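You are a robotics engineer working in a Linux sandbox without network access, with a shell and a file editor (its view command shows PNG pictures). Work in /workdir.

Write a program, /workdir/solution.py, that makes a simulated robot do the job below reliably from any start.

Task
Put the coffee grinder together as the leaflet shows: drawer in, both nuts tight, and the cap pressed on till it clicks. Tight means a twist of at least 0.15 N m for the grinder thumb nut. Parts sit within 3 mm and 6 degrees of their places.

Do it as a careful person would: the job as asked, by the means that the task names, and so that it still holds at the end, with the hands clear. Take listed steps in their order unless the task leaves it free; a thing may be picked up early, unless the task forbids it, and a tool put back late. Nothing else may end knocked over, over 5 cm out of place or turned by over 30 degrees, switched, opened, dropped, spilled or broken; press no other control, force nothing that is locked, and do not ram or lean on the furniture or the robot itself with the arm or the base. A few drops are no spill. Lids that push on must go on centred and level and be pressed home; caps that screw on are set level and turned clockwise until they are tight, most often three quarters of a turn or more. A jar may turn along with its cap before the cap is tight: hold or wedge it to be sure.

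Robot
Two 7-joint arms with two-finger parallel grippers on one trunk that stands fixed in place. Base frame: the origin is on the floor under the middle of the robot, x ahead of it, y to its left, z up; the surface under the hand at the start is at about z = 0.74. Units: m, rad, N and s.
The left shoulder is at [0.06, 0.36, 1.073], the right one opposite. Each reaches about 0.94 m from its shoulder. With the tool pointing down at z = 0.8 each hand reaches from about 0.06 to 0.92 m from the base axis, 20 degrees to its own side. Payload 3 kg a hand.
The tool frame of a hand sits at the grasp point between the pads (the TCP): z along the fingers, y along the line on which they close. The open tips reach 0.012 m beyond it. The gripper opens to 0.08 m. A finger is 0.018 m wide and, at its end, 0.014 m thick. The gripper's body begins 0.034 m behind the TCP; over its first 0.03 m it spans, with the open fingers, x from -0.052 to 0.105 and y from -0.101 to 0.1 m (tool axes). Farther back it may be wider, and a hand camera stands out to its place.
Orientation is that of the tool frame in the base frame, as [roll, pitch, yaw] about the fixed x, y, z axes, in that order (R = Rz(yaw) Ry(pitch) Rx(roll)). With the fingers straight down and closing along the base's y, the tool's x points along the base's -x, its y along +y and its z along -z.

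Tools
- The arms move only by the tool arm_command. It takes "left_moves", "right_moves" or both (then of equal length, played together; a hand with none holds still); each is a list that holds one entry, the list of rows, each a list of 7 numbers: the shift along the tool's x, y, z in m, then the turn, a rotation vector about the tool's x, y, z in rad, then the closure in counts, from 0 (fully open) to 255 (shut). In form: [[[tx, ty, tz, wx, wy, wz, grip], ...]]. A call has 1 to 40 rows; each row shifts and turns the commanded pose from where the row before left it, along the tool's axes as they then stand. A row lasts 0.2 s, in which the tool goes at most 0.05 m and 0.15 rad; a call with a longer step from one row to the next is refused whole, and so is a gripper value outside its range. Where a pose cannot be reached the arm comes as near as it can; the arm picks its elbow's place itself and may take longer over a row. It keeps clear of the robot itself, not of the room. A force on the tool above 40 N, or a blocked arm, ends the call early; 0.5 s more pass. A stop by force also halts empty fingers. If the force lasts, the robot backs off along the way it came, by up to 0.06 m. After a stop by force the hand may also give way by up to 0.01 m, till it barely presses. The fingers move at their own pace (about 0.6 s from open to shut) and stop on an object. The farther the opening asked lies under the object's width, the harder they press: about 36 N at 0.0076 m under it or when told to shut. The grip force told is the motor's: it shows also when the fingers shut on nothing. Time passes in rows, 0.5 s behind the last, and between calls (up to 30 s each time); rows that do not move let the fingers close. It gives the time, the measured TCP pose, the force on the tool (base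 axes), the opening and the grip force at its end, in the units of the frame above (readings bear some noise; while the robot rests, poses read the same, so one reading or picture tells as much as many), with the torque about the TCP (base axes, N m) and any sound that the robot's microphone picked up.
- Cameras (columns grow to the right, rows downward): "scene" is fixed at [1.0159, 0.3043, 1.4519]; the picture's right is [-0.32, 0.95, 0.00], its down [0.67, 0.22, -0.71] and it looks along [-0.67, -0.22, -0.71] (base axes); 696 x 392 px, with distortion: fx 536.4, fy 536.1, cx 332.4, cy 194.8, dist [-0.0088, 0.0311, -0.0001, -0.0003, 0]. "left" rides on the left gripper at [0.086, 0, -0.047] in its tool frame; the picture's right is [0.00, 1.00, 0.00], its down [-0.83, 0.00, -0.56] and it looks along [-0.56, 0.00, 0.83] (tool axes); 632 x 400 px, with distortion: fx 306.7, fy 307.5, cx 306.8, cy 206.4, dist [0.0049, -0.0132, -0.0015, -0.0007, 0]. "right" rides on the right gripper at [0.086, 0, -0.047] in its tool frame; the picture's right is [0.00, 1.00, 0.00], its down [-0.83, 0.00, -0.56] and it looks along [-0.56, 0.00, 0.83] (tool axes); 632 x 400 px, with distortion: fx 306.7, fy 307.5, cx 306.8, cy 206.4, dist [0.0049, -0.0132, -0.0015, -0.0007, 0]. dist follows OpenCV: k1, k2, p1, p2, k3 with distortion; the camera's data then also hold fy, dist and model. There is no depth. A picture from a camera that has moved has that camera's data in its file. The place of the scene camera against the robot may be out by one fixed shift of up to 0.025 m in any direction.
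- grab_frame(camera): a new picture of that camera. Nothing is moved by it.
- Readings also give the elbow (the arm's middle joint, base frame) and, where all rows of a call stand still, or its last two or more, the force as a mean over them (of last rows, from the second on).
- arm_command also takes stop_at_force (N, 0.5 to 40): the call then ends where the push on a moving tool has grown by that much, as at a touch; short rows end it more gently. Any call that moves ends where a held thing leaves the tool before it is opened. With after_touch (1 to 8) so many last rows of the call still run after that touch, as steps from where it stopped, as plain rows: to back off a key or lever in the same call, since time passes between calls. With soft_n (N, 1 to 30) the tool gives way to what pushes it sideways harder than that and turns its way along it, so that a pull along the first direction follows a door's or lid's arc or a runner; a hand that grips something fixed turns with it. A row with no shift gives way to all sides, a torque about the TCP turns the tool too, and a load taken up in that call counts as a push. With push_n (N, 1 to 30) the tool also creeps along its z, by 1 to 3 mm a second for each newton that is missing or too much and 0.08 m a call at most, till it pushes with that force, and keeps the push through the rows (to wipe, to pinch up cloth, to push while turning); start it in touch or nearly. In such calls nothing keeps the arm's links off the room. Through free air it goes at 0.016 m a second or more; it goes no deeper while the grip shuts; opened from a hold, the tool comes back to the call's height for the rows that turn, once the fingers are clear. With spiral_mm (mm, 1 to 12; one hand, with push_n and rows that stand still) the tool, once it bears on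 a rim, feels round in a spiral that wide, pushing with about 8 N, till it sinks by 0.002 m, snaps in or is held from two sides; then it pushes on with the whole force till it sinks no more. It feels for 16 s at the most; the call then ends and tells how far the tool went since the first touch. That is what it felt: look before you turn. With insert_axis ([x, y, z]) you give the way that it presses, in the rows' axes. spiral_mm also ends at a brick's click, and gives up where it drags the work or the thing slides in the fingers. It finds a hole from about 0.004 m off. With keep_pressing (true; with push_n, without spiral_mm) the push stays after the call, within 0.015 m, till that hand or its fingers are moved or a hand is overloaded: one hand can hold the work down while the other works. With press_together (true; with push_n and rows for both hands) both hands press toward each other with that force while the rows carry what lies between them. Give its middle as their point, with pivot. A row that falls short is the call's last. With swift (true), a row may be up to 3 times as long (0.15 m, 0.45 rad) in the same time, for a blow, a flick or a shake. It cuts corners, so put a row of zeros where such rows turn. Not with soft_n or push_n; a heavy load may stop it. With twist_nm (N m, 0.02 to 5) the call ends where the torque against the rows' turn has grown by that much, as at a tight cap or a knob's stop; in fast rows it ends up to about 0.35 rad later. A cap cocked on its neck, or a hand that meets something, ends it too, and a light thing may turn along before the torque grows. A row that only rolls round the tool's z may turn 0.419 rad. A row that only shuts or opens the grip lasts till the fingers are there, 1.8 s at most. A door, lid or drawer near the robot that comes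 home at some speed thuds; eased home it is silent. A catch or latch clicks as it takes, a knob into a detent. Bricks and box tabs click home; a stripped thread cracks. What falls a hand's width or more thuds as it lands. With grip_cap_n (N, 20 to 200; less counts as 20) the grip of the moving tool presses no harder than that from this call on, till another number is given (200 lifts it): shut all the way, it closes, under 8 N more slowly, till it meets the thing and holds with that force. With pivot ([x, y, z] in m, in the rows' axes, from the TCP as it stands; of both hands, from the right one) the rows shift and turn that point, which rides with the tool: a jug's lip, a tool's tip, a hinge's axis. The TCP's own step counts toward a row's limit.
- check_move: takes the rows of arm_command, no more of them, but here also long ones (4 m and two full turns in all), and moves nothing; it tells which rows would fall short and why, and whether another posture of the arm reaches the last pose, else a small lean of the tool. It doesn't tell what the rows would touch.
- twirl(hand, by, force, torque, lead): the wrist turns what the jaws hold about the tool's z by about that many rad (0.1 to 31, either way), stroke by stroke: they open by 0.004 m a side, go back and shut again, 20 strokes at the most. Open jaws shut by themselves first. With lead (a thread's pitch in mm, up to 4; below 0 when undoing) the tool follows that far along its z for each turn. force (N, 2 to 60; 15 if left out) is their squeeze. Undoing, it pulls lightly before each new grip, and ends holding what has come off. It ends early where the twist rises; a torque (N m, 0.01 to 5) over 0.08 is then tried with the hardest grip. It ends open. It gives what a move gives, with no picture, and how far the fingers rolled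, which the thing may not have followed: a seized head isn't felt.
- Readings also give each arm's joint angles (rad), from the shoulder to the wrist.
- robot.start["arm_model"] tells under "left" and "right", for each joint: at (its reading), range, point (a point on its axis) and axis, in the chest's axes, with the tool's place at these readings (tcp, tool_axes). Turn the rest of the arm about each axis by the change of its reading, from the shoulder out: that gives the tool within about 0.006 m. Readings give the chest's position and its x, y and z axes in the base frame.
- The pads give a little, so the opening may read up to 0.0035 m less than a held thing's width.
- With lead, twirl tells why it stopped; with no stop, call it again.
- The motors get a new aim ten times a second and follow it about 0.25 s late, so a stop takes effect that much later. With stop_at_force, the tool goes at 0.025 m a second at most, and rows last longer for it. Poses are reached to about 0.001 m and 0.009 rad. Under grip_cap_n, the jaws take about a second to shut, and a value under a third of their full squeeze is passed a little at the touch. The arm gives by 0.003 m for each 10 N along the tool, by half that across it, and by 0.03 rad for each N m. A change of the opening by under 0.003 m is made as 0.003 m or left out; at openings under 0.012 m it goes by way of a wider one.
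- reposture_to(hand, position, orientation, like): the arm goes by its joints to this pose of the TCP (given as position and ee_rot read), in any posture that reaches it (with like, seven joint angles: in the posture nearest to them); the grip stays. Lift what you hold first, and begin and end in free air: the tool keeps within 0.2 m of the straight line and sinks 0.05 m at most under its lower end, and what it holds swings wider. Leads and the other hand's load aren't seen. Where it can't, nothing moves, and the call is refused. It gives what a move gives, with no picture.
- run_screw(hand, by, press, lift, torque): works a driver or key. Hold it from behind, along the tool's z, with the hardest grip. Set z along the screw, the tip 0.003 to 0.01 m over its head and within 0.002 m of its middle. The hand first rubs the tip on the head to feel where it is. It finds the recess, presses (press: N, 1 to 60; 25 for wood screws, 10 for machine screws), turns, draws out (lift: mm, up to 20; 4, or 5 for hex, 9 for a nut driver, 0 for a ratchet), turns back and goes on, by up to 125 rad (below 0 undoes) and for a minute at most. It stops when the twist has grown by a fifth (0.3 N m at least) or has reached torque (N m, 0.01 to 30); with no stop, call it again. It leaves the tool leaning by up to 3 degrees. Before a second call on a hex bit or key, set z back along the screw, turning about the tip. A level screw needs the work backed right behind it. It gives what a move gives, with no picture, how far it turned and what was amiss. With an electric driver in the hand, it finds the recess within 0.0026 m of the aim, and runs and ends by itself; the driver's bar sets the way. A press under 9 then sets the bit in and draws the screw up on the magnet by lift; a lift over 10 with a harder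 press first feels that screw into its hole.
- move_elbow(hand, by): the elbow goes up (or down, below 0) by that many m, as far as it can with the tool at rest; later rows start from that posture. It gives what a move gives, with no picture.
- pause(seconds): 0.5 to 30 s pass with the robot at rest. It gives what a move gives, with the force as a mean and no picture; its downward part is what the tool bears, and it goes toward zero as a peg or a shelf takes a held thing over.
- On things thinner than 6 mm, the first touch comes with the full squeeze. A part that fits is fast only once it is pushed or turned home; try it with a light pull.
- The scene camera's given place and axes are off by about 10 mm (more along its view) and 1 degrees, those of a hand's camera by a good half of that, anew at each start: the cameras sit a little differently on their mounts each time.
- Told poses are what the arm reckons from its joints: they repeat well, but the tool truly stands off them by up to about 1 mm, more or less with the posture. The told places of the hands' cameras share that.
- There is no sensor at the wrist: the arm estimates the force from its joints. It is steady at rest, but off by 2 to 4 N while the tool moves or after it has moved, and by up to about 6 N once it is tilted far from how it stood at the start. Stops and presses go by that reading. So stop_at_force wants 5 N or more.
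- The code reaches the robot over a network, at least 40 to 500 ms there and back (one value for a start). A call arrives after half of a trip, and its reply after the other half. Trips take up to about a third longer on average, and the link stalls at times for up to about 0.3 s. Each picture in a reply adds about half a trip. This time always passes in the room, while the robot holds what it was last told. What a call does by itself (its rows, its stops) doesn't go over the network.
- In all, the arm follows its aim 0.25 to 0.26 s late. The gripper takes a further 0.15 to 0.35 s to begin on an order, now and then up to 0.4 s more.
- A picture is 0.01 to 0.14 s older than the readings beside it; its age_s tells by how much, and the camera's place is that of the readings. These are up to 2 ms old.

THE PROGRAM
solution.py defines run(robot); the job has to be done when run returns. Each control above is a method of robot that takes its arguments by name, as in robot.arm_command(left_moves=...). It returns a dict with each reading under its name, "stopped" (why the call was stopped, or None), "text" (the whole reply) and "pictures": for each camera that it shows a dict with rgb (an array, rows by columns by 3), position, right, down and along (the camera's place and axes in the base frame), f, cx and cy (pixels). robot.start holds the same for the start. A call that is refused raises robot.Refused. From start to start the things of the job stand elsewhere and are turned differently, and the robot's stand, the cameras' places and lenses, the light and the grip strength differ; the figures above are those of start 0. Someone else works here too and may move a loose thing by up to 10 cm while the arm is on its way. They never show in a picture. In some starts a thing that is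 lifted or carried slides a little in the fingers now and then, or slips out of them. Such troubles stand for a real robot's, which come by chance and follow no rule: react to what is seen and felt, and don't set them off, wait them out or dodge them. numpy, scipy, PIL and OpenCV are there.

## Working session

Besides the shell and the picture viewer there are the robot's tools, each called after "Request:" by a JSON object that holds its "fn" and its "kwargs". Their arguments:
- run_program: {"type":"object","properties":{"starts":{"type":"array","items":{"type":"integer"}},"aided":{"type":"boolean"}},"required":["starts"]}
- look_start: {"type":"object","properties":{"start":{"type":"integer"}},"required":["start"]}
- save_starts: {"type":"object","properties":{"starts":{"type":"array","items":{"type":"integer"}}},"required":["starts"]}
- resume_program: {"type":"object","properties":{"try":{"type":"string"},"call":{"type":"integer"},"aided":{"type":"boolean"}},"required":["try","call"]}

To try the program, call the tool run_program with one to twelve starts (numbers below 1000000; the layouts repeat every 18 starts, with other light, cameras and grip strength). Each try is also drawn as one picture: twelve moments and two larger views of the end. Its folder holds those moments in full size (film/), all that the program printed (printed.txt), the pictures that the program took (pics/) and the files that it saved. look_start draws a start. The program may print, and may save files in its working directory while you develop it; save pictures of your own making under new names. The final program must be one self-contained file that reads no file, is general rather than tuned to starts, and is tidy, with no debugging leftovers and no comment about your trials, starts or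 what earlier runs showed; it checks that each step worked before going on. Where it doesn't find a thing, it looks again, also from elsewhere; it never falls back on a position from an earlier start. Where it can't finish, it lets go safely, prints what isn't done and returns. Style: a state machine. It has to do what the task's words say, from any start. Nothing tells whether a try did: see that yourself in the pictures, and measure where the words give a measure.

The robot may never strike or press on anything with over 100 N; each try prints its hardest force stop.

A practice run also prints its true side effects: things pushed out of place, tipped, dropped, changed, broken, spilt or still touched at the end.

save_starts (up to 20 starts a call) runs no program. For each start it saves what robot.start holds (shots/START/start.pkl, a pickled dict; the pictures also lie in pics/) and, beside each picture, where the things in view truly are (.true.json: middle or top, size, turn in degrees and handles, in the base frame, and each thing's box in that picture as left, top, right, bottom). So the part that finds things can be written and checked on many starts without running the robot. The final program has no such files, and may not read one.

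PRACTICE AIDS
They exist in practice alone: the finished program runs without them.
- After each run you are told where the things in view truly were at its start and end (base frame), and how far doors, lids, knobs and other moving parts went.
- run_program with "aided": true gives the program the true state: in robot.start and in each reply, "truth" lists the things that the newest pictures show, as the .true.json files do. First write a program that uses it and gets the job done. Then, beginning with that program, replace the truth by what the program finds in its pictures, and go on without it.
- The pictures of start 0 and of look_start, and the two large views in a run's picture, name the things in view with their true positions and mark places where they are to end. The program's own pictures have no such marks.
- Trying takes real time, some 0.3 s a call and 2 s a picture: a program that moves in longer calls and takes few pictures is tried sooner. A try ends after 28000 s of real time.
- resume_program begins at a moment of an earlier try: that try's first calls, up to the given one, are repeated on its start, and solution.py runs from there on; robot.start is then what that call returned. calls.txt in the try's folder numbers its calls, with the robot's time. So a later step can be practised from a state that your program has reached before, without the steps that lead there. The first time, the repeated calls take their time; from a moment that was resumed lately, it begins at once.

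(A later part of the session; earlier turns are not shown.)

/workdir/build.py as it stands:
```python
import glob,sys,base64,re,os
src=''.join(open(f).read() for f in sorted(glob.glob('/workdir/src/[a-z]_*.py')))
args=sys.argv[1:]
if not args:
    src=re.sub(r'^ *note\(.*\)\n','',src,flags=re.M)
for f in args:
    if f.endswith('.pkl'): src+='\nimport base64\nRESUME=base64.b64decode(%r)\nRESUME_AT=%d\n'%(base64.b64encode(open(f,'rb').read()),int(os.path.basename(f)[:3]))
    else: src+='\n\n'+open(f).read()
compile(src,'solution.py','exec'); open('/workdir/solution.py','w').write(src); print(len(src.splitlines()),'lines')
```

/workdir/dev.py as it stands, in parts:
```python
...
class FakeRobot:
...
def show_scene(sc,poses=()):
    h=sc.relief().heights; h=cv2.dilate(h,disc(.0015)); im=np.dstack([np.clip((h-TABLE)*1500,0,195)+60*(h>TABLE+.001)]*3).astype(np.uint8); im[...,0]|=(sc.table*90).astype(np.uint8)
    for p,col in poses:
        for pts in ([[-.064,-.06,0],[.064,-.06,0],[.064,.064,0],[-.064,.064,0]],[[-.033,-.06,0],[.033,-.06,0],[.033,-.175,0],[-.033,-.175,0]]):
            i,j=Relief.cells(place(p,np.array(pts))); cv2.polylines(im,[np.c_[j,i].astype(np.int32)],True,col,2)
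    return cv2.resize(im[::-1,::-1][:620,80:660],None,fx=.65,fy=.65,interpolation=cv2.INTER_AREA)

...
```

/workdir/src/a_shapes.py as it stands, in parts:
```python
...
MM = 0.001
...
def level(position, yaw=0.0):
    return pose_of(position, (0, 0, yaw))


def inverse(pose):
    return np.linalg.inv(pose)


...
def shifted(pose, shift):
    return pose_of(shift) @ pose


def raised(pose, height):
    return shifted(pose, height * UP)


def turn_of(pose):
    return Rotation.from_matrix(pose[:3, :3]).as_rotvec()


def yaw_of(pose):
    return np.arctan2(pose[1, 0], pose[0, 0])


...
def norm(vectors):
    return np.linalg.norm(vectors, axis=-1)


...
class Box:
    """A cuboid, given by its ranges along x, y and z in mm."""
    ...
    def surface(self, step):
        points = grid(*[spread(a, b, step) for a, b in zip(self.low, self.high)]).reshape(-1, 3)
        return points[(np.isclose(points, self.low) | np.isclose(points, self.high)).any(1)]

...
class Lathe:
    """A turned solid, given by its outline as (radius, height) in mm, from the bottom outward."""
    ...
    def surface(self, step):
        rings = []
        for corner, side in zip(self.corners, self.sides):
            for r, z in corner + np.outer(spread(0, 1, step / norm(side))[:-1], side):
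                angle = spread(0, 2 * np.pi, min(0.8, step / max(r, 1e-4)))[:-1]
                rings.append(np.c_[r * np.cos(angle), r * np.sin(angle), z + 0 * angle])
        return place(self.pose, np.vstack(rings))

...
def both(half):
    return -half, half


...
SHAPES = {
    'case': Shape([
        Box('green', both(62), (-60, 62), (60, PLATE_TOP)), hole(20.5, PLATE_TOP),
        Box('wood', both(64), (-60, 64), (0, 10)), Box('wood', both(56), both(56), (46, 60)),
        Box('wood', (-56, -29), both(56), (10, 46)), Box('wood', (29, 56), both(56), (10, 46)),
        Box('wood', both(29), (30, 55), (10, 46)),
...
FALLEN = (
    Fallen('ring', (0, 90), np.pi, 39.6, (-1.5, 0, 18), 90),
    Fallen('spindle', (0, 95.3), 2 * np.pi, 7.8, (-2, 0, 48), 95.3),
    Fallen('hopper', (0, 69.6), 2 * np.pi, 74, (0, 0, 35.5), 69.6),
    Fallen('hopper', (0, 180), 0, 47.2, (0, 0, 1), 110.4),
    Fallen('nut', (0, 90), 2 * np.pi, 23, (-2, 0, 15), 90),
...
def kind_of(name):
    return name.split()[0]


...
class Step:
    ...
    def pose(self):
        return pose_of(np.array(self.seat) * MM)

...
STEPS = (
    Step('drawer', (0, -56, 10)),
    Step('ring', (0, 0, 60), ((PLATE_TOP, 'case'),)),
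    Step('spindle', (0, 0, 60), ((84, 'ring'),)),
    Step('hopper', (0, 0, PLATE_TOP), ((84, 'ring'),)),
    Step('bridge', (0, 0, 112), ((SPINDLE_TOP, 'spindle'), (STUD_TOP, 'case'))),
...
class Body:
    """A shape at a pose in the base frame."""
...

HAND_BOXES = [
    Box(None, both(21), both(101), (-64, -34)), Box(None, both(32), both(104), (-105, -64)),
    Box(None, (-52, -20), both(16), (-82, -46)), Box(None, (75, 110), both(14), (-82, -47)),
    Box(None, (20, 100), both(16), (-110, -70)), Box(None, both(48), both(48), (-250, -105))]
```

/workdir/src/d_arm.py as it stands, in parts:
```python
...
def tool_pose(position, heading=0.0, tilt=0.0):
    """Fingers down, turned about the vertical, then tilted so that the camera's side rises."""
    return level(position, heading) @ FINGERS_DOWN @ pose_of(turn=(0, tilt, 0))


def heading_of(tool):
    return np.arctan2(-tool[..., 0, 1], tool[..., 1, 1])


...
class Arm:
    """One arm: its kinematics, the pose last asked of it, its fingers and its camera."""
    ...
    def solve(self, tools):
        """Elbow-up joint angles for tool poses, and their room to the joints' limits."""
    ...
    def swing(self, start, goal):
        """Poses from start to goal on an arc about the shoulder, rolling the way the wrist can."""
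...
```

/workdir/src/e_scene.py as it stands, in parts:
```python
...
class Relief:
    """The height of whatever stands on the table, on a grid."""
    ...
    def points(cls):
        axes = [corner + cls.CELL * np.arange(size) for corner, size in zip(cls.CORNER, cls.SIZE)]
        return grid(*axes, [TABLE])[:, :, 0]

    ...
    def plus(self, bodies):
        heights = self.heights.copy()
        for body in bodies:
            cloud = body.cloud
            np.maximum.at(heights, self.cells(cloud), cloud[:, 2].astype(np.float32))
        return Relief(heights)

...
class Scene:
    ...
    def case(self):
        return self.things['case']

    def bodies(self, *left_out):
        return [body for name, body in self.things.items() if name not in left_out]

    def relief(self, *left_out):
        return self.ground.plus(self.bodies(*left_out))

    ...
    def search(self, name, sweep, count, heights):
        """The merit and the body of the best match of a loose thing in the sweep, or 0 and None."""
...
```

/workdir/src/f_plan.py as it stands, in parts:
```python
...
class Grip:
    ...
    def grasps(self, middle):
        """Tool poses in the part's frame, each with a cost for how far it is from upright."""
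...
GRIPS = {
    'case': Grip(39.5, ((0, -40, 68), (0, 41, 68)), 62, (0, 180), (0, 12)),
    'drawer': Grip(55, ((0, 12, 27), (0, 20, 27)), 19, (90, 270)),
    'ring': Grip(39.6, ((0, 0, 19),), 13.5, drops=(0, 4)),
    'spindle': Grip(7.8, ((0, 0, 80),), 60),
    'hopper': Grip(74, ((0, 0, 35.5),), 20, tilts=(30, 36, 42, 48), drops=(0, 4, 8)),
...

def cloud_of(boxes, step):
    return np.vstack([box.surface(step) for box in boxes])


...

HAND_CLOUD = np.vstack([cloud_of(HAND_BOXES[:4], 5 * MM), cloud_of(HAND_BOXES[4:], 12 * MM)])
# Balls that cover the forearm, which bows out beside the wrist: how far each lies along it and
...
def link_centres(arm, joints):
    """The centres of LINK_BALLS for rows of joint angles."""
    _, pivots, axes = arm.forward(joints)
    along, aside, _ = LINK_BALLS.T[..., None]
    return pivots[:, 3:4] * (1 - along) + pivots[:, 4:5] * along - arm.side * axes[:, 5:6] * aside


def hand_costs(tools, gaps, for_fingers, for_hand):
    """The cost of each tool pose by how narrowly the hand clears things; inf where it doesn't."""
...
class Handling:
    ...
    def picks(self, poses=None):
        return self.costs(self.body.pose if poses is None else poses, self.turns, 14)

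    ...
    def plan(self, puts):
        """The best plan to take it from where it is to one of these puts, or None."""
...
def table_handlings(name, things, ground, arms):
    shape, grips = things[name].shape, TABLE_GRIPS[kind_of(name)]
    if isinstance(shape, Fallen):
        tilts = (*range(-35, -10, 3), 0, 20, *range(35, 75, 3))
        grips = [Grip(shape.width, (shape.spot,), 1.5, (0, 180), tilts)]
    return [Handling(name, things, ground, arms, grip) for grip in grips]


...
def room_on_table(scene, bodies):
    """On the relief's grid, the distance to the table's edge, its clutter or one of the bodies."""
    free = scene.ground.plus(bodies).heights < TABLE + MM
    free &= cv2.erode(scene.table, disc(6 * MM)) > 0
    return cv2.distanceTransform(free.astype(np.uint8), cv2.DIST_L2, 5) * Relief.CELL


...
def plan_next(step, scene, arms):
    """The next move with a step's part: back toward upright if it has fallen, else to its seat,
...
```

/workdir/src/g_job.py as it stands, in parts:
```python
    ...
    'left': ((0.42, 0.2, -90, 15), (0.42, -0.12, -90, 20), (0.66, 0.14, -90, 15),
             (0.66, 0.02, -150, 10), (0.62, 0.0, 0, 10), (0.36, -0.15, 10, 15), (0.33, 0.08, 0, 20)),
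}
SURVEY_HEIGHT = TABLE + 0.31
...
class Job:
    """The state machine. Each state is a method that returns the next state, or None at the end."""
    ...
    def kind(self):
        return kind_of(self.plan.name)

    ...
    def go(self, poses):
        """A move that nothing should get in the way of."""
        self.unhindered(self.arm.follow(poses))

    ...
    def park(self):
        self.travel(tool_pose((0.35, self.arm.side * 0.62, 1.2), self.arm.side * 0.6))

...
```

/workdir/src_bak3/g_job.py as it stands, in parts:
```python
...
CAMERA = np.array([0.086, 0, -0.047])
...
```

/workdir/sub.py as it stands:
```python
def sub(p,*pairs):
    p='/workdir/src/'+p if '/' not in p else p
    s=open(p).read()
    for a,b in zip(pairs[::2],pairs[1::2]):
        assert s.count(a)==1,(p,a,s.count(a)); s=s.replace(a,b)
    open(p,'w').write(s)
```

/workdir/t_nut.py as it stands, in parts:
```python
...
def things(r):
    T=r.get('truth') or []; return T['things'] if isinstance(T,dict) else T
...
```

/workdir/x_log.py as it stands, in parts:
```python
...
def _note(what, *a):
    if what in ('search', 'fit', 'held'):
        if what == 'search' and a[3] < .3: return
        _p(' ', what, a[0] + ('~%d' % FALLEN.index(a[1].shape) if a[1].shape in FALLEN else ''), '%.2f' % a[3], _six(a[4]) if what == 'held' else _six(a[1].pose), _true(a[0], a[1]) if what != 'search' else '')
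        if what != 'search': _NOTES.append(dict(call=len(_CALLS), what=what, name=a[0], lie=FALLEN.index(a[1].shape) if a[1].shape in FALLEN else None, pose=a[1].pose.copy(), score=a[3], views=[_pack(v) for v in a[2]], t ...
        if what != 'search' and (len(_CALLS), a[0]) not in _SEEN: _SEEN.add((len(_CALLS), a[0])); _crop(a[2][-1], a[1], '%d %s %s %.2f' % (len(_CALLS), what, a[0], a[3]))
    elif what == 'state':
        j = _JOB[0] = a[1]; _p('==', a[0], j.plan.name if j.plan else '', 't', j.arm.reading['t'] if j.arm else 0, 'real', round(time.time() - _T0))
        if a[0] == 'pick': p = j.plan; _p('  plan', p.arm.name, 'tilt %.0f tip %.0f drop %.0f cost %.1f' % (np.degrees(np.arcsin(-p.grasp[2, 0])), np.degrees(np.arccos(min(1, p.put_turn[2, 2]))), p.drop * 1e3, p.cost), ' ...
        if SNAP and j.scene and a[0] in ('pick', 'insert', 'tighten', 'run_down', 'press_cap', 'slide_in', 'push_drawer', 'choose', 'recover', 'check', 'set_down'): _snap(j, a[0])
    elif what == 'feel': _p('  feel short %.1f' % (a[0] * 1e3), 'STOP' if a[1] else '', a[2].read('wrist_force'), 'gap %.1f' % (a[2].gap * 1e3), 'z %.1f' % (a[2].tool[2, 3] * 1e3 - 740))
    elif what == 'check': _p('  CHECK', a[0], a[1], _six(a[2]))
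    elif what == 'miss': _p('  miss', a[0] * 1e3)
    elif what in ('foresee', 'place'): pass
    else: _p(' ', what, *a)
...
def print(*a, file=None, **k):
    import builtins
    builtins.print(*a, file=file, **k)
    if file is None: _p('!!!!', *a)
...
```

```bash
cd /workdir && python3 - <<'P'
from sub import sub
sub('g_job.py',"(0.66, 0.02, -150, 10), (0.62, 0.0, 0, 10)","(0.70, 0.0, -150, 10), (0.59, 0.02, 0, 10)")
P
cat t_q.py; python3 - <<'P'
from dev import *
R=FakeRobot(6); arms=[Arm(R,'left'),Arm(R,'right')]
p=tool_pose(np.array((.615,0.01,SURVEY_HEIGHT)),0,np.radians(10)); print(arms[0].solve(shifted(p,-p[:3,:3]@CAMERA*[1,1,0])[None]))
sc=pickle.load(open('v/scene6.pkl','rb'))
for n,b in sc.things.items(): b.shape=SHAPES[kind_of(n)]; print(n,(b.position*1e3).astype(int))
im=show_scene(sc,[(sc.case.pose,(0,255,0))]); cv2.imwrite('v/a.png',cv2.resize(im,None,fx=2,fy=2))
for n in ('nut 1','nut 2'):
    w,=table_handlings(n,sc.things,sc.ground,arms); T=(w.body.pose@w.turns@w.grasps[:,None])
    hc=hand_costs(T.reshape(-1,4,4),(.037,.023),w.others,w.others).reshape(T.shape[:2]); c=w.picks()
    for g in range(len(w.grasps)): print(n,round(np.degrees(np.arcsin(-w.grasps[g][2,0]))),'hand ok',np.isfinite(hc[g]).sum(),'arms',np.isfinite(c[:,0,g]).sum(1), np.degrees(heading_of(T[g][np.isfinite(hc[g])])).astype(int))
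P
```

```text
from dev import *
import dev
s=sys.argv[1]
sc=pickle.load(open(f'v/scene{s}.pkl','rb'))
for n,b in sc.things.items(): b.shape=SHAPES[kind_of(n)]
R=FakeRobot(int(s)); arms=[Arm(R,'left'),Arm(R,'right')]
print(len(HAND_CLOUD),len(finger_cloud(.03)), 'leaflet',sc.leaflet.position,np.degrees(np.arccos(sc.leaflet.pose[2,2])))
for n,b in sc.things.items():
    if n in('block','rest'): continue
    p=plan_table_move(n,sc.things,sc.ground,b.pose,arms)
    print(n,(b.position[:2]*1e3).round(),round(np.degrees(yaw_of(b.pose))),pstr(p))
n=sys.argv[2]; b=sc.things[n]; others=sc.relief(n); here=sc.relief()
for tilt in (-8,0,4,8,12,15,20,25,30):
    g=replace(GRIPS[kind_of(n)],tilts=(tilt,)); gr=next(g.grasps(b.shape.middle))[0]; tools=b.pose@likenesses(b.shape)@gr
    hc=hand_costs(tools,(g.opening(14),g.width*MM),others,here); ok=np.isfinite(hc)
    print(tilt,np.degrees(heading_of(tools[ok])).round(),hc[ok],[arm_costs(a,tools[ok],others) for a in arms] if ok.any() else '')
(array([[0.48, 0.74, 0.01, 1.  , 0.07, 1.56, 0.48]]), array([0.4]))
case [ 359 -125  740]
hopper [ 753 -226  740]
drawer [670 -61 739]
bridge [ 375 -240  751]
block [ 599 -202  740]
spindle [ 599 -202  746]
crank [484 -11 740]
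ring [381  -6 739]
cap [574 -58 740]
spacer [533 -63 739]
nut 1 [516  31 739]
nut 2 [ 255 -336  740]
rest [ 376 -240  739]
nut 1 0 hand ok 36 arms [29 30] [   1    8   16   68   76   83   91   98  106  113  121  128  136  143  151  158  166  173 -178 -171 -163 -111 -103  -96  -88  -81  -73  -66  -58  -51  -43  -36  -28
  -21  -13   -6]
nut 1 -42 hand ok 21 arms [13 14] [  61   68   76   83   91   98  106  113  121  128  136  143  151  158  166  173 -171 -163 -156 -148 -141]
nut 1 20 hand ok 30 arms [24 17] [   1   31   76   83   91   98  106  113  121  128  136  143 -178 -126 -118 -111 -103  -96  -88  -81  -73  -66  -58  -51  -43  -36  -28  -21  -13   -6]
nut 1 -15 hand ok 36 arms [31 33] [   1   53   61   68   76   83   91   98  106  113  121  128  136  143  151  158  166  173 -178 -171 -163 -156 -103  -96  -88  -81  -73  -66  -58  -51  -43  -36  -28
  -21  -13   -6]
nut 1 12 hand ok 36 arms [30 28] [   1    8   16   23   76   83   91   98  106  113  121  128  136  143  151  158  166  173 -178 -171 -118 -111 -103  -96  -88  -81  -73  -66  -58  -51  -43  -36  -28
  -21  -13   -6]
nut 1 -30 hand ok 26 arms [22 18] [  46   53   61   68   76   83   91   98  106  113  121  128  136  143  151  158  166  173 -178 -171 -163 -156 -148  -81  -73  -21]
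nut 2 0 hand ok 0 arms [0 0] []
nut 2 -42 hand ok 5 arms [0 0] [118 148 156 171 178]
nut 2 20 hand ok 8 arms [0 0] [  6 -46 -38 -31 -23 -16  -8  -1]
nut 2 -15 hand ok 0 arms [0 0] []
nut 2 12 hand ok 0 arms [0 0] []
nut 2 -30 hand ok 0 arms [0 0] []
```

View /workdir/v/a.png

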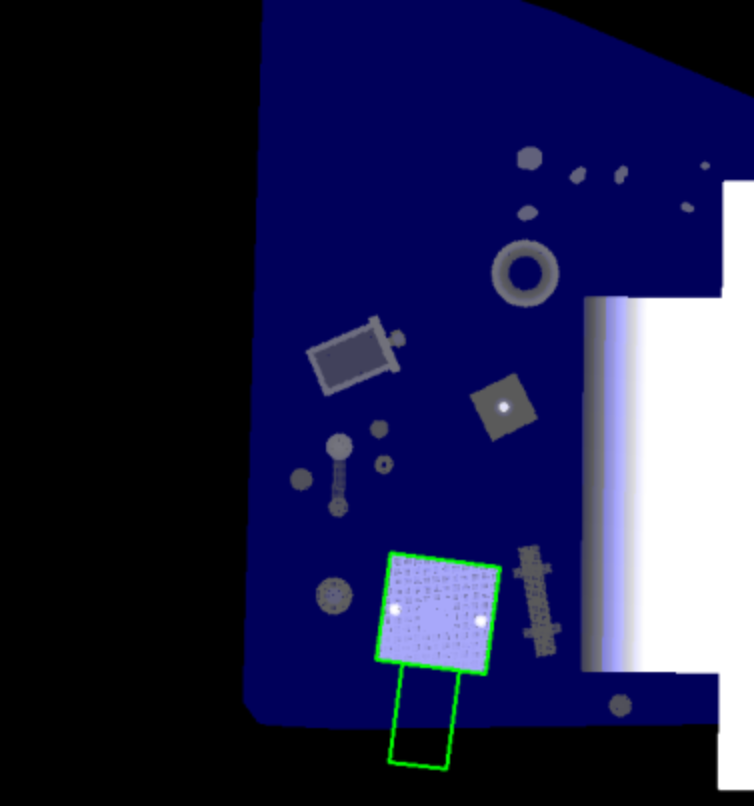

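```bash
cd /workdir && cat > x_cm.py <<'P'
def _run(robot):
    j = Job(robot); out = []
    for j.arm in j.arms[::-1]:
        j.go([raised(j.arm.aim, max(SURVEY_HEIGHT + 0.03 - j.arm.aim[2, 3], 0))]); j.park()
    rng = np.random.default_rng(1)
    def rows(a, P):
        S = [a.aim, *P]; return [[*map(float, s[:3, 3]), *map(float, turn_of(s)), 0] for s in [inverse(x) @ y for x, y in zip(S, S[1:])]]
    for a in j.arms:
        for k in range(130):
            pos = np.array([0.255, -0.336, 0.756]) if k < 60 else np.array([rng.uniform(.2, .36), rng.uniform(-.4, -.15), .756])
            tilt = np.radians(rng.choice([-25, -20, -12, 0, 15, 30, 42, 48]))
            h = np.radians(rng.uniform(90, 200) if tilt > 0.1 else rng.uniform(-60, 15)) if k < 60 else rng.uniform(-np.pi, np.pi)
            g = tool_pose(pos, h, tilt); stage = shifted(g, np.array([.1, .15, .22]))
            sw = a.swing(a.aim, stage); P = [*sw[3::4], stage, shifted(g, np.array([.05, .08, .14])), raised(g, .06), g, raised(g, .12), raised(g, .22)]
            try:
                r = robot.check_move(**{a.name + '_moves': [rows(a, P)]}); t = r['text']
            except robot.Refused as e: t = 'REFUSED ' + str(e)
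            out.append((a.name, P, t))
    pickle.dump((out, robot.start['arm_model'], robot.start['chest position']), open('cm.pkl', 'wb'))
P
python3 build.py x_log.py x_cm.py
```

```text
2406 lines
```

Request:
{"fn": "run_program", "kwargs": {"starts": [60]}}

```text
start 60: the program ran to its end; ended at 62 s after 264 calls; force stops 0; side effects: none; picture: runs/021_start60/film.png
truly, at the start (base frame, m): grinder case middle [0.361, -0.126, 0.805], turned -98.0 degrees; grounds drawer middle [0.659, -0.035, 0.758], turned 23.0 degrees; grinding ring middle [0.382, -0.006, 0.752], turned 93.0 degrees; grinder spindle middle [0.599, -0.201, 0.798], turned -154.0 degrees; brass hopper middle [0.753, -0.226, 0.758], turned -103.0 degrees; green bridge middle [0.376, -0.24, 0.756], turned -170.0 degrees; black spacer middle [0.533, -0.063, 0.75], turned -164.0 degrees; grinder crank middle [0.521, -0.011, 0.759], turned -1.0 degrees; grinder thumb nut middle [0.516, 0.032, 0.747], turned -96.0 degrees; grinder thumb nut middle [0.255, -0.336, 0.747], turned 10.0 degrees; red dome cap middle [0.574, -0.058, 0.748], turned -96.0 degrees; grinder leaflet middle [0.51, -0.394, 0.873], turned 180.0 degrees; box leaflet middle [0.58, -0.606, 0.873], turned 0.0 degrees; spindle block middle [0.599, -0.201, 0.75], turned -154.0 degrees; enamel clock face middle [0.845, -0.425, 0.754], turned 180.0 degrees; bridge rest middle [0.376, -0.24, 0.746], turned -170.0 degrees
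truly, at the end (base frame, m): grinder case middle [0.361, -0.126, 0.805], turned -98.0 degrees; grounds drawer middle [0.659, -0.035, 0.758], turned 23.0 degrees; grinding ring middle [0.382, -0.006, 0.752], turned 93.0 degrees; grinder spindle middle [0.599, -0.201, 0.798], turned -154.0 degrees; brass hopper middle [0.753, -0.226, 0.758], turned -103.0 degrees; green bridge middle [0.376, -0.24, 0.756], turned -170.0 degrees; black spacer middle [0.533, -0.063, 0.75], turned -164.0 degrees; grinder crank middle [0.521, -0.011, 0.759], turned -1.0 degrees; grinder thumb nut middle [0.516, 0.032, 0.747], turned -96.0 degrees; grinder thumb nut middle [0.255, -0.336, 0.747], turned 10.0 degrees; red dome cap middle [0.574, -0.058, 0.748], turned -96.0 degrees; box leaflet middle [0.58, -0.606, 0.873], turned 0.0 degrees
```

```bash
cd /workdir && python3 - <<'P'
from dev import *
out,model,chest=pickle.load(open('runs/021_start60/cm.pkl','rb')); print(chest)
R=FakeRobot(6); R.start['arm_model']=model; R.start['chest position']=chest; A={n:Arm(R,n) for n in('left','right')}; print(A['right'].limits.T)
print(out[0][2]); print(out[131][2])
import re
for name in('left','right'):
  for k,(n,P,t) in enumerate([o for o in out if o[0]==name][:44]):
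    g=P[-3]; j,room=A[n].solve(np.array(P[-3:])); c=link_centres(A[n],j); o=A[n].shoulder[:2]*[1,-1]
    L=len(P); t=re.sub(r'row (\d+)',lambda m:'r%d'%(int(m.group(1))-L+2),t.replace('\n',' '))
    if k<22: print(n[0],'h %4.0f t %3.0f'%(np.degrees(heading_of(g)),np.degrees(np.arcsin(-g[2,0]))),room,norm(c[...,:2]-o).min(1) if n=='left' else '',t[:150])
P
```

```text
[0.0, -0.0001, 1.073]
[[-2.86 -1.73 -2.86  0.1  -2.86 -0.58 -3.65]
 [ 2.86  1.73  2.86  3.04  2.86  3.12  2.08]]
left hand would fall short: row 10 (row 10: the arm would meet the robot's body; short by 0.037 m and 0.0 rad; another posture of the arm reaches the last pose)
right hand would fall short: row 8, 9, 10, 11 (row 8: joint 2, 4 at its end (1 is at the shoulder); short by 0.022 m and 0.017 rad; no clear posture reaches the last pose from here; it does with the tool turned by [-0.209, 0.087, -0.122] rad about the base axes)
l h   11 t   0 [0.58 0.58 0.58] [0.13 0.13 0.13] left hand would fall short: r0 (r0: the arm would meet the robot's body; short by 0.037 m and 0.0 rad; another posture of the arm reaches the last pos
l h  106 t -15 [0.51 0.51 0.51] [0.16 0.16 0.16] left hand would fall short: r0, 14 (r0: the arm would meet the robot's body; short by 0.056 m and 0.0 rad; another posture of the arm reaches the last
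l h  124 t -42 [0.3  0.45 0.66] [0.25 0.26 0.25] left hand would fall short: r-1, 13, 14, 15 (r-1: the arm would meet the robot's body; short by 0.014 m and 0.0 rad; no clear posture reaches the last
l h  137 t -48 [0.4  0.65 0.85] [0.23 0.23 0.24] left hand would fall short: r-1, 13, 14, 15 (r-1: the arm would meet the robot's body; short by 0.018 m and 0.0 rad; no clear posture reaches the last
l h  -29 t  12 [0.8  1.01 0.97] [0.14 0.14 0.14] left hand would fall short: r1, 12 (r1: the arm would meet the other arm; short by 0.03 m and 0.0 rad; no clear posture reaches the last pose from her
l h  150 t -42 [0.73 0.97 1.12] [0.2  0.21 0.21] left hand would fall short: r-1, 12, 13, 14 (r-1: the arm would meet the other arm; short by 0.093 m and 0.0 rad; no clear posture reaches the last po
l h   -3 t  25 [0.37 0.44 0.51] [0.14 0.13 0.13] left hand would fall short: r-1, 10, 11, 12 (r-1: the arm would meet the other arm; short by 0.104 m and 0.0 rad; no clear posture reaches the last po
l h  -20 t  25 [0.62 0.68 0.76] [0.17 0.16 0.15] left hand would fall short: r-1, 10, 11, 12 (r-1: the arm would meet the other arm; short by 0.085 m and 0.0 rad; no clear posture reaches the last po
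l h  177 t -42 [0.72 0.97 0.97] [0.14 0.14 0.14] left hand would fall short: r-2, 10, 11, 12, 13 (r-2: the arm would meet the other arm; short by 0.06 m and 0.0 rad; no clear posture reaches the last
l h  -37 t  12 [0.8  1.03 0.99] [0.15 0.14 0.14] left hand would fall short: r1 (r1: the arm would meet the other arm; short by 0.019 m and 0.0 rad; no clear posture reaches the last pose from here; 
l h  -50 t  25 [0.73 0.9  1.07] [0.19 0.19 0.18] left hand would fall short: r0, 11, 12 (r0: the arm would meet the robot's body; short by 0.045 m and 0.0 rad; no clear posture reaches the last pose 
l h  -30 t   0 [0.75 0.85 0.79] [0.13 0.13 0.13] left hand would fall short: r1 (r1: the arm would meet the other arm; short by 0.049 m and 0.0 rad; another posture of the arm reaches the last pose)
l h  119 t -48 [0.12 0.24 0.43] [0.25 0.26 0.27] left hand would fall short: r-1, 13, 14, 15 (r-1: the arm would meet the robot's body; short by 0.018 m and 0.0 rad; no clear posture reaches the last
l h   -4 t  20 [0.48 0.53 0.58] [0.14 0.13 0.12] left hand would fall short: r-1, 10, 11, 12 (r-1: the arm would meet the other arm; short by 0.067 m and 0.0 rad; no clear posture reaches the last po
l h  -24 t  25 [0.69 0.75 0.83] [0.17 0.17 0.16] left hand would fall short: r-1, 10, 11, 12 (r-1: the arm would meet the other arm; short by 0.077 m and 0.0 rad; no clear posture reaches the last po
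l h   14 t  12 [0.35 0.37 0.41] [0.12 0.11 0.11] left hand would fall short: r-1, 10, 11, 12 (r-1: the arm would meet the other arm; short by 0.052 m and 0.0 rad; no clear posture reaches the last po
l h  170 t -30 [0.77 1.02 1.01] [0.16 0.15 0.15] left hand would fall short: r-1, 11, 12, 13 (r-1: the arm would meet the other arm; short by 0.122 m and 0.0 rad; no clear posture reaches the last po
l h  150 t -48 [0.7  0.97 1.1 ] [0.2  0.2  0.21] left hand would fall short: r-1, 12, 13, 14 (r-1: the arm would meet the other arm; short by 0.072 m and 0.0 rad; no clear posture reaches the last po
l h  108 t -48 [0.06 0.19 0.36] [0.22 0.22 0.22] left hand would fall short: r-1, 14, 15, 16 (r-1: the arm would meet the robot's body; short by 0.009 m and 0.0 rad; no clear posture reaches the last
l h   13 t  12 [0.36 0.39 0.42] [0.12 0.11 0.11] left hand would fall short: r-1, 10, 11, 12 (r-1: the arm would meet the other arm; short by 0.041 m and 0.0 rad; no clear posture reaches the last po
l h  -51 t   0 [0.75 0.85 0.79] [0.13 0.13 0.13] left hand would fall short: r1 (r1: the arm would meet the other arm; short by 0.049 m and 0.0 rad; another posture of the arm reaches the last pose)
l h  159 t -15 [0.8  1.01 0.98] [0.15 0.14 0.14] left hand would fall short: r1, 14 (r1: the arm would meet the other arm; short by 0.03 m and 0.0 rad; another posture of the arm reaches the last pos
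r h   -4 t   0 [-0.18 -0.33 -0.18]  right hand would fall short: r-1, 7, 8, 9 (r-1: joint 2, 4 at its end (1 is at the shoulder); short by 0.11 m and 0.0 rad; no clear posture reaches th
r h  104 t -42 [ 0.07 -0.16 -0.12]  right hand would fall short: r-1, 9, 10, 11 (r-1: joint 2, 4 at its end (1 is at the shoulder); short by 0.022 m and 0.017 rad; no clear posture reach
r h -179 t -30 [-1.06 -1.   -1.  ]  right hand would fall short: r-2, 10, 11, 12, 13 (r-2: the arm would meet the robot's body; short by 0.11 m and 0.0 rad; no clear posture reaches the 
r h  110 t -42 [ 0.06 -0.2  -0.16]  right hand would fall short: r-1, 9, 10, 11 (r-1: joint 2, 4 at its end (1 is at the shoulder); short by 0.046 m and 0.017 rad; no clear posture reach
r h  -45 t  20 [-0.85 -0.46 -0.3 ]  right hand would fall short: r-2, 7, 8, 9, 10 (r-2: joint 2, 4 at its end (1 is at the shoulder); short by 0.016 m and 0.0 rad; no clear posture reach
r h  117 t -30 [ 0.02 -0.33 -0.23]  right hand would fall short: r-1, 9, 10, 11 (r-1: the arm would meet the robot's body; short by 0.111 m and 0.0 rad; no clear posture reaches the last
r h  -21 t  20 [-0.45 -1.   -0.4 ]  right hand would fall short: r-2, 7, 8, 9, 10 (r-2: joint 2, 4 at its end (1 is at the shoulder); short by 0.049 m and 0.0 rad; no clear posture reach
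r h  -24 t   0 [-0.18 -0.33 -0.18]  right hand would fall short: r-1, 7, 8, 9 (r-1: joint 2, 4 at its end (1 is at the shoulder); short by 0.11 m and 0.0 rad; no clear posture reaches th
r h  -44 t   0 [-0.18 -0.33 -0.18]  right hand would fall short: r-1, 7, 8, 9 (r-1: joint 2, 4 at its end (1 is at the shoulder); short by 0.11 m and 0.0 rad; no clear posture reaches th
r h  176 t -15 [-0.54 -1.   -0.36]  right hand would fall short: r-2, 10, 11, 12, 13 (r-2: joint 2, 4 at its end (1 is at the shoulder); short by 0.049 m and 0.0 rad; no clear posture re
r h -170 t -48 [-1.51 -0.84 -1.13]  right hand would fall short: r-4, 8, 9, 10, 11, 12, 13 (r-4: the arm would meet the robot's body; short by 0.062 m and 0.384 rad; no clear posture rea
r h  -21 t  12 [-0.32 -0.48 -0.3 ]  right hand would fall short: r-2, 6, 7, 8, 9 (r-2: joint 2, 4 at its end (1 is at the shoulder); short by 0.028 m and 0.0 rad; no clear posture reache
r h  109 t -30 [ 0.03 -0.28 -0.19]  right hand would fall short: r-1, 9, 10, 11 (r-1: joint 2, 4 at its end (1 is at the shoulder); short by 0.079 m and 0.0 rad; no clear posture reaches
r h  -24 t  12 [-0.26 -0.47 -0.3 ]  right hand would fall short: r-2, 6, 7, 8, 9 (r-2: joint 2, 4 at its end (1 is at the shoulder); short by 0.026 m and 0.0 rad; no clear posture reache
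r h  159 t -30 [-0.54 -1.   -1.  ]  right hand would fall short: r-2, 9, 10, 11, 12 (r-2: the arm would meet the robot's body; short by 0.076 m and 0.0 rad; another posture of the arm re
r h  -23 t   0 [-0.18 -0.33 -0.18]  right hand would fall short: r-1, 7, 8, 9 (r-1: joint 2, 4 at its end (1 is at the shoulder); short by 0.11 m and 0.0 rad; no clear posture reaches th
r h    2 t  20 [-0.68 -1.   -0.44]  right hand would fall short: r-2, 7, 8, 9, 10 (r-2: joint 4 at its end (1 is at the shoulder); short by 0.075 m and 0.0 rad; no clear posture reaches 
r h  -56 t  25 [-1.1  -0.39 -0.27]  right hand would fall short: r-1, 8, 9, 10 (r-1: joint 2, 4 at its end (1 is at the shoulder); short by 0.119 m and 0.0 rad; no clear posture reaches 
r h    1 t  25 [-0.9 -1.  -1. ]  right hand would fall short: r-2, 7, 8, 9, 10 (r-2: joint 2, 4 at its end (1 is at the shoulder); short by 0.088 m and 0.0 rad; another posture of the
r h -168 t -42 [-1.39 -0.78 -1.53]  right hand would fall short: r-4, 8, 9, 10, 11, 12, 13 (r-4: the arm would meet the robot's body; short by 0.037 m and 0.227 rad; no clear posture rea
r h  -48 t  20 [-0.87 -0.44 -0.29]  right hand would fall short: r-2, 7, 8, 9, 10 (r-2: joint 4 at its end (1 is at the shoulder); short by 0.012 m and 0.0 rad; no clear posture reaches 
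r h  139 t -30 [-0.03 -0.53 -0.38]  right hand would fall short: r-2, 9, 10, 11, 12 (r-2: the arm would meet the robot's body; short by 0.035 m and 0.0 rad; no clear posture reaches the 
```

```bash
cd /workdir && sed -i 's/np.arcsin(-p.grasp\[2, 0\])/np.arcsin(p.grasp[2, 0])/' x_log.py && python3 - <<'P'
from dev import *
import re
out,model,chest=pickle.load(open('runs/021_start60/cm.pkl','rb'))
R=FakeRobot(6); R.start['arm_model']=model; R.start['chest position']=chest; A={n:Arm(R,n) for n in('left','right')}
sc=pickle.load(open('v/scene6.pkl','rb'))
for n,b in sc.things.items(): b.shape=SHAPES[kind_of(n)]
print(sc.leaflet.position, np.degrees(yaw_of(sc.leaflet.pose)))
rel=sc.ground.plus([sc.things[n] for n in('rest','block')]); rel2=sc.relief('nut 2')
for t in (30,36,42,48):
    g=next(replace(GRIPS['nut'],tilts=(t,)).grasps(np.zeros(3)))[0]
    for h in range(50,125,10):
        T=level(sc.things['nut 2'].position,np.radians(h))@g; TT=np.array([raised(T,z) for z in(0,.05,.1,.15,.21)])
        j,room=A['right'].solve(TT); print(t,h,hand_costs(T[None],(.037,.023),rel,rel),hand_costs(T[None],(.037,.023),rel2,rel2),room,j[1])
# body limit for left arm
X=[]
for n,P,t in out:
    bad=[int(x) for x in re.search(r'row ([\d, ]+)',t).group(1).replace(',',' ').split()] if 'fall short' in t else []
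    first=bad[0]-1 if bad else len(P)
    for i in range(max(len(P)-6,0),min(first+1,len(P))):
        j,room=A[n].solve(P[i][None]); c=link_centres(A[n],j)[0]; o=A[n].shoulder[:2]*[1,-1]
        X.append((n=='left',i==first,'body' in t.split(';')[0],'other arm' in t.split(';')[0],room[0],norm(c[:,:2]-o).min(),norm(P[i][:2,3]-o),c[-1,0],c[-1,1],P[i][2,3]))
X=np.array(X); L=X[(X[:,0]==1)&(X[:,4]>.12)]
for lo in np.arange(.1,.4,.03):
    m=(L[:,5]>=lo)&(L[:,5]<lo+.03); print('left d %.2f'%lo,m.sum(),'fail body',int((L[m,1]*L[m,2]).sum()),'arm',int((L[m,1]*L[m,3]).sum()))
Rr=X[(X[:,0]==0)]
for lo in (-1.1,-.3,-.15,0,.12,.25,.4):
    m=(Rr[:,4]>=lo); print('right room>=',lo,m.sum(),int(Rr[m,1].sum()),'body',int((Rr[m,1]*Rr[m,2]).sum()))
print(L[(L[:,1]==1)&(L[:,5]>.27)][:,2:]); print(Rr[(Rr[:,1]==1)&(Rr[:,4]>.12)][:,2:])
P
```

```text
[ 0.51 -0.29  0.74] -0.5021537597595331
30 50 [inf] [inf] [ 0.08  0.01 -0.01  0.    0.07] [ 0.24 -0.06  0.03  3.03 -0.47  0.68 -0.16]
30 60 [inf] [inf] [ 0.07 -0.01 -0.04 -0.03  0.04] [ 0.25 -0.08  0.04  3.05 -0.59  0.66 -0.2 ]
30 70 [inf] [inf] [ 0.06 -0.03 -0.08 -0.07 -0.  ] [ 0.25 -0.09  0.06  3.07 -0.72  0.63 -0.23]
30 80 [inf] [inf] [ 0.06 -0.06 -0.12 -0.11 -0.04] [ 0.23 -0.11  0.09  3.1  -0.86  0.6  -0.25]
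30 90 [inf] [inf] [ 0.05 -0.08 -0.16 -0.16 -0.09] [ 0.18 -0.13  0.14  3.12 -1.01  0.57 -0.27]
30 100 [inf] [inf] [ 0.04 -0.11 -0.21 -0.22 -0.15] [ 0.11 -0.15  0.21  3.14 -1.18  0.53 -0.29]
30 110 [inf] [inf] [ 0.02 -0.13 -0.26 -0.28 -0.2 ] [-0.   -0.17  0.3   3.16 -1.36  0.48 -0.29]
30 120 [inf] [inf] [ 0.01 -0.14 -0.32 -0.35 -0.27] [-0.18 -0.19  0.46  3.17 -1.57  0.42 -0.28]
36 50 [inf] [inf] [0.13 0.08 0.05 0.06 0.12] [ 0.31 -0.    0.01  2.96 -0.45  0.79 -0.14]
36 60 [inf] [inf] [0.12 0.05 0.02 0.03 0.09] [ 0.33 -0.02  0.02  2.99 -0.57  0.77 -0.16]
36 70 [inf] [inf] [ 0.1   0.02 -0.02 -0.01  0.04] [ 0.35 -0.04  0.04  3.01 -0.7   0.75 -0.18]
36 80 [inf] [inf] [ 0.09 -0.01 -0.06 -0.06 -0.01] [ 0.35 -0.06  0.06  3.05 -0.83  0.72 -0.2 ]
36 90 [inf] [inf] [ 0.07 -0.04 -0.11 -0.12 -0.06] [ 0.33 -0.08  0.09  3.08 -0.98  0.69 -0.21]
36 100 [inf] [inf] [ 0.05 -0.07 -0.16 -0.18 -0.12] [ 0.29 -0.1   0.14  3.11 -1.15  0.66 -0.22]
36 110 [inf] [inf] [ 0.03 -0.1  -0.22 -0.25 -0.19] [ 0.22 -0.13  0.21  3.14 -1.32  0.62 -0.22]
36 120 [inf] [inf] [ 0.01 -0.13 -0.29 -0.33 -0.26] [ 0.1  -0.15  0.3   3.17 -1.52  0.58 -0.21]
42 50 [inf] [inf] [0.2  0.14 0.12 0.12 0.17] [ 0.36  0.06  0.    2.89 -0.43  0.9  -0.11]
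42 60 [inf] [inf] [0.18 0.11 0.08 0.09 0.13] [ 0.4   0.05  0.01  2.92 -0.55  0.87 -0.13]
42 70 [inf] [inf] [0.15 0.08 0.04 0.04 0.09] [ 0.43  0.03  0.02  2.96 -0.67  0.85 -0.14]
42 80 [inf] [inf] [ 0.13  0.04 -0.01 -0.01  0.03] [ 0.45  0.01  0.04  2.99 -0.8   0.83 -0.15]
42 90 [inf] [inf] [ 0.1   0.01 -0.06 -0.07 -0.03] [ 0.45 -0.02  0.06  3.03 -0.95  0.8  -0.16]
42 100 [inf] [inf] [ 0.08 -0.03 -0.12 -0.14 -0.09] [ 0.43 -0.04  0.1   3.07 -1.11  0.77 -0.15]
42 110 [inf] [inf] [ 0.05 -0.07 -0.18 -0.21 -0.17] [ 0.39 -0.07  0.15  3.11 -1.27  0.75 -0.15]
42 120 [1.2] [1.2] [ 0.02 -0.11 -0.25 -0.3  -0.25] [ 0.31 -0.1   0.22  3.15 -1.46  0.72 -0.13]
48 50 [inf] [inf] [0.26 0.21 0.18 0.18 0.22] [ 0.4   0.14 -0.    2.83 -0.42  1.   -0.1 ]
48 60 [inf] [inf] [0.24 0.18 0.14 0.14 0.18] [ 0.45  0.12  0.    2.86 -0.53  0.97 -0.11]
48 70 [inf] [inf] [0.21 0.14 0.1  0.09 0.13] [ 0.49  0.1   0.01  2.9  -0.65  0.95 -0.12]
48 80 [inf] [inf] [0.18 0.1  0.05 0.04 0.07] [ 0.53  0.08  0.02  2.94 -0.77  0.93 -0.12]
48 90 [inf] [inf] [ 0.15  0.06 -0.   -0.02  0.01] [ 0.55  0.05  0.04  2.98 -0.91  0.9  -0.11]
48 100 [inf] [inf] [ 0.11  0.01 -0.06 -0.09 -0.06] [ 0.55  0.03  0.07  3.03 -1.06  0.88 -0.1 ]
48 110 [inf] [inf] [ 0.08 -0.03 -0.13 -0.17 -0.14] [ 0.53  0.    0.11  3.07 -1.22  0.86 -0.09]
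48 120 [1.2] [1.2] [ 0.05 -0.08 -0.2  -0.26 -0.23] [ 0.48 -0.02  0.17  3.12 -1.4   0.84 -0.07]
left d 0.10 35 fail body 5 arm 18
left d 0.13 59 fail body 6 arm 13
left d 0.16 31 fail body 2 arm 8
left d 0.19 64 fail body 4 arm 8
left d 0.22 59 fail body 2 arm 5
left d 0.25 40 fail body 2 arm 2
left d 0.28 54 fail body 0 arm 0
left d 0.31 30 fail body 0 arm 0
left d 0.34 21 fail body 0 arm 0
left d 0.37 15 fail body 0 arm 0
left d 0.40 7 fail body 0 arm 0
right room>= -1.1 429 95 body 26
right room>= -0.3 403 85 body 21
right room>= -0.15 336 31 body 12
right room>= 0 250 2 body 1
right room>= 0.12 177 0 body 0
right room>= 0.25 84 0 body 0
right room>= 0.4 51 0 body 0
[]
[]
```

```bash
cd /workdir && python3 - <<'P'
from sub import sub
sub('a_shapes.py','''HAND_BOXES = [''','''HAND_SOLIDS = [''',
'''    Box(None, (20, 100), both(16), (-110, -70)), Box(None, both(48), both(48), (-250, -105))]''',
'''    Box(None, (20, 100), both(16), (-150, -70)),
    Lathe(None, [(0, -250), (48, -250), (48, -105), (0, -105)])]''')
sub('f_plan.py','cloud_of(HAND_BOXES[:4], 5 * MM), cloud_of(HAND_BOXES[4:], 12 * MM)','cloud_of(HAND_SOLIDS[:4], 5 * MM), cloud_of(HAND_SOLIDS[4:], 12 * MM)',
'''def cloud_of(boxes, step):
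    return np.vstack([box.surface(step) for box in boxes])''','''def cloud_of(solids, step):
    return np.vstack([solid.surface(step) for solid in solids])''')
P
grep -n HAND_BOXES src/*.py; cat > t_fall.py <<'P'
from dev import *
for s in sys.argv[1:]:
    R=FakeRobot(int(s)); arms=[Arm(R,'left'),Arm(R,'right')]; rng=np.random.default_rng(int(s)); o=[]
    for i,f in enumerate(FALLEN):
        sc=pickle.load(open(f'v/scene{s}.pkl','rb'))
        for n,b in sc.things.items(): b.shape=SHAPES[kind_of(n)]
        name='nut 1' if f.kind=='nut' else f.kind; step=[x for x in STEPS if x.name==name][0]
        for x in STEPS[:STEPS.index(step)]: sc.things[x.name].pose=sc.case.pose@x.pose; sc.fitted.append(x.name)
        room=room_on_table(sc,sc.bodies(name)); P=Relief.points(); ok=(room>f.radius*.8)&(norm(P-sc.case.position)<.2); p=P[ok][rng.integers(ok.sum())]
        sc.things[name]=Body(f,level(p,rng.uniform(-3.14,3.14))); t=time.time(); plan,goal=plan_next(step,sc,arms)
        o.append('%s:'%f.kind[:3]+('None' if plan is None else '%s%.0f/%.0f'%(plan.arm.name[0],np.degrees(np.arcsin(plan.grasp[2,0])),np.degrees(np.arccos(min(1,plan.put_turn[2,2])))))+'(%ds)'%(time.time()-t))
    print(s,*o,flush=True)
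P
(OMP_NUM_THREADS=1 python3 t_fall.py 0 1 2 3 4 5 > v/o1.txt 2>&1 &  OMP_NUM_THREADS=1 python3 t_fall.py 9 10 11 12 13 14 > v/o2.txt 2>&1; wait); cat v/o1.txt v/o2.txt
```

```text
0 rin:None(3s) spi:l-11/89(6s) hop:l-0/64(8s) hop:l62/98(3s) nut:l50/78(2s) nut:l44/72(2s) spa:l47/78(3s) cra:l38/67(5s) cra:None(6s) cap:l44/72(2s)
1 rin:l-11/0(6s) spi:l-0/83(6s) hop:r35/70(10s) hop:l65/98(4s) nut:None(4s) nut:None(3s) spa:None(3s) cra:l-0/0(8s) cra:None(6s) cap:None(2s)
2 rin:None(3s) spi:l-17/95(4s) hop:l35/70(6s) hop:l62/98(2s) nut:l-0/0(3s) nut:l53/78(2s) spa:l47/78(2s) cra:l44/73(3s) cra:None(4s) cap:r20/0(2s)
3 rin:None(2s) spi:l-17/95(2s) hop:l-0/0(7s) hop:l62/98(2s) nut:l35/0(2s) nut:l50/78(2s) spa:r47/78(2s) cra:None(3s) cra:l44/73(3s) cap:l44/72(2s)
4 rin:l-14/72(3s) spi:None(4s) hop:None(8s) hop:l53/92(2s) nut:l-0/0(3s) nut:l44/72(3s) spa:r44/72(3s) cra:None(5s) cra:l44/73(5s) cap:r44/72(3s)
5 rin:None(3s) spi:l-17/95(5s) hop:l-0/64(8s) hop:l62/98(4s) nut:None(2s) nut:l44/72(4s) spa:None(4s) cra:l53/0(7s) cra:l44/73(6s) cap:r44/72(3s)
9 rin:None(3s) spi:l47/89(5s) hop:l35/70(7s) hop:r-20/92(1s) nut:l-0/0(4s) nut:l-17/72(2s) spa:l-17/0(4s) cra:l44/73(5s) cra:None(4s) cap:l44/72(3s)
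10 rin:None(4s) spi:None(6s) hop:None(7s) hop:l62/98(3s) nut:r-17/72(4s) nut:r-20/72(5s) spa:r-17/72(4s) cra:None(6s) cra:None(6s) cap:None(3s)
11 rin:l56/84(2s) spi:l35/0(4s) hop:None(5s) hop:l62/98(2s) nut:r-17/72(1s) nut:l44/72(2s) spa:l-17/72(1s) cra:None(4s) cra:r-0/55(4s) cap:None(2s)
12 rin:None(3s) spi:r-14/89(5s) hop:l35/70(8s) hop:l62/98(3s) nut:r-0/0(3s) nut:None(2s) spa:None(2s) cra:r-14/67(4s) cra:l41/67(4s) cap:l-0/0(3s)
13 rin:None(2s) spi:None(3s) hop:r-0/64(7s) hop:l62/98(3s) nut:None(2s) nut:l50/78(2s) spa:l-17/72(2s) cra:l50/73(4s) cra:r-14/67(4s) cap:r50/78(2s)
14 rin:l-14/72(3s) spi:l-17/95(4s) hop:l35/70(7s) hop:l62/98(2s) nut:l20/0(3s) nut:l44/72(3s) spa:None(2s) cra:l35/0(6s) cra:l44/73(5s) cap:l-0/0(5s)
```

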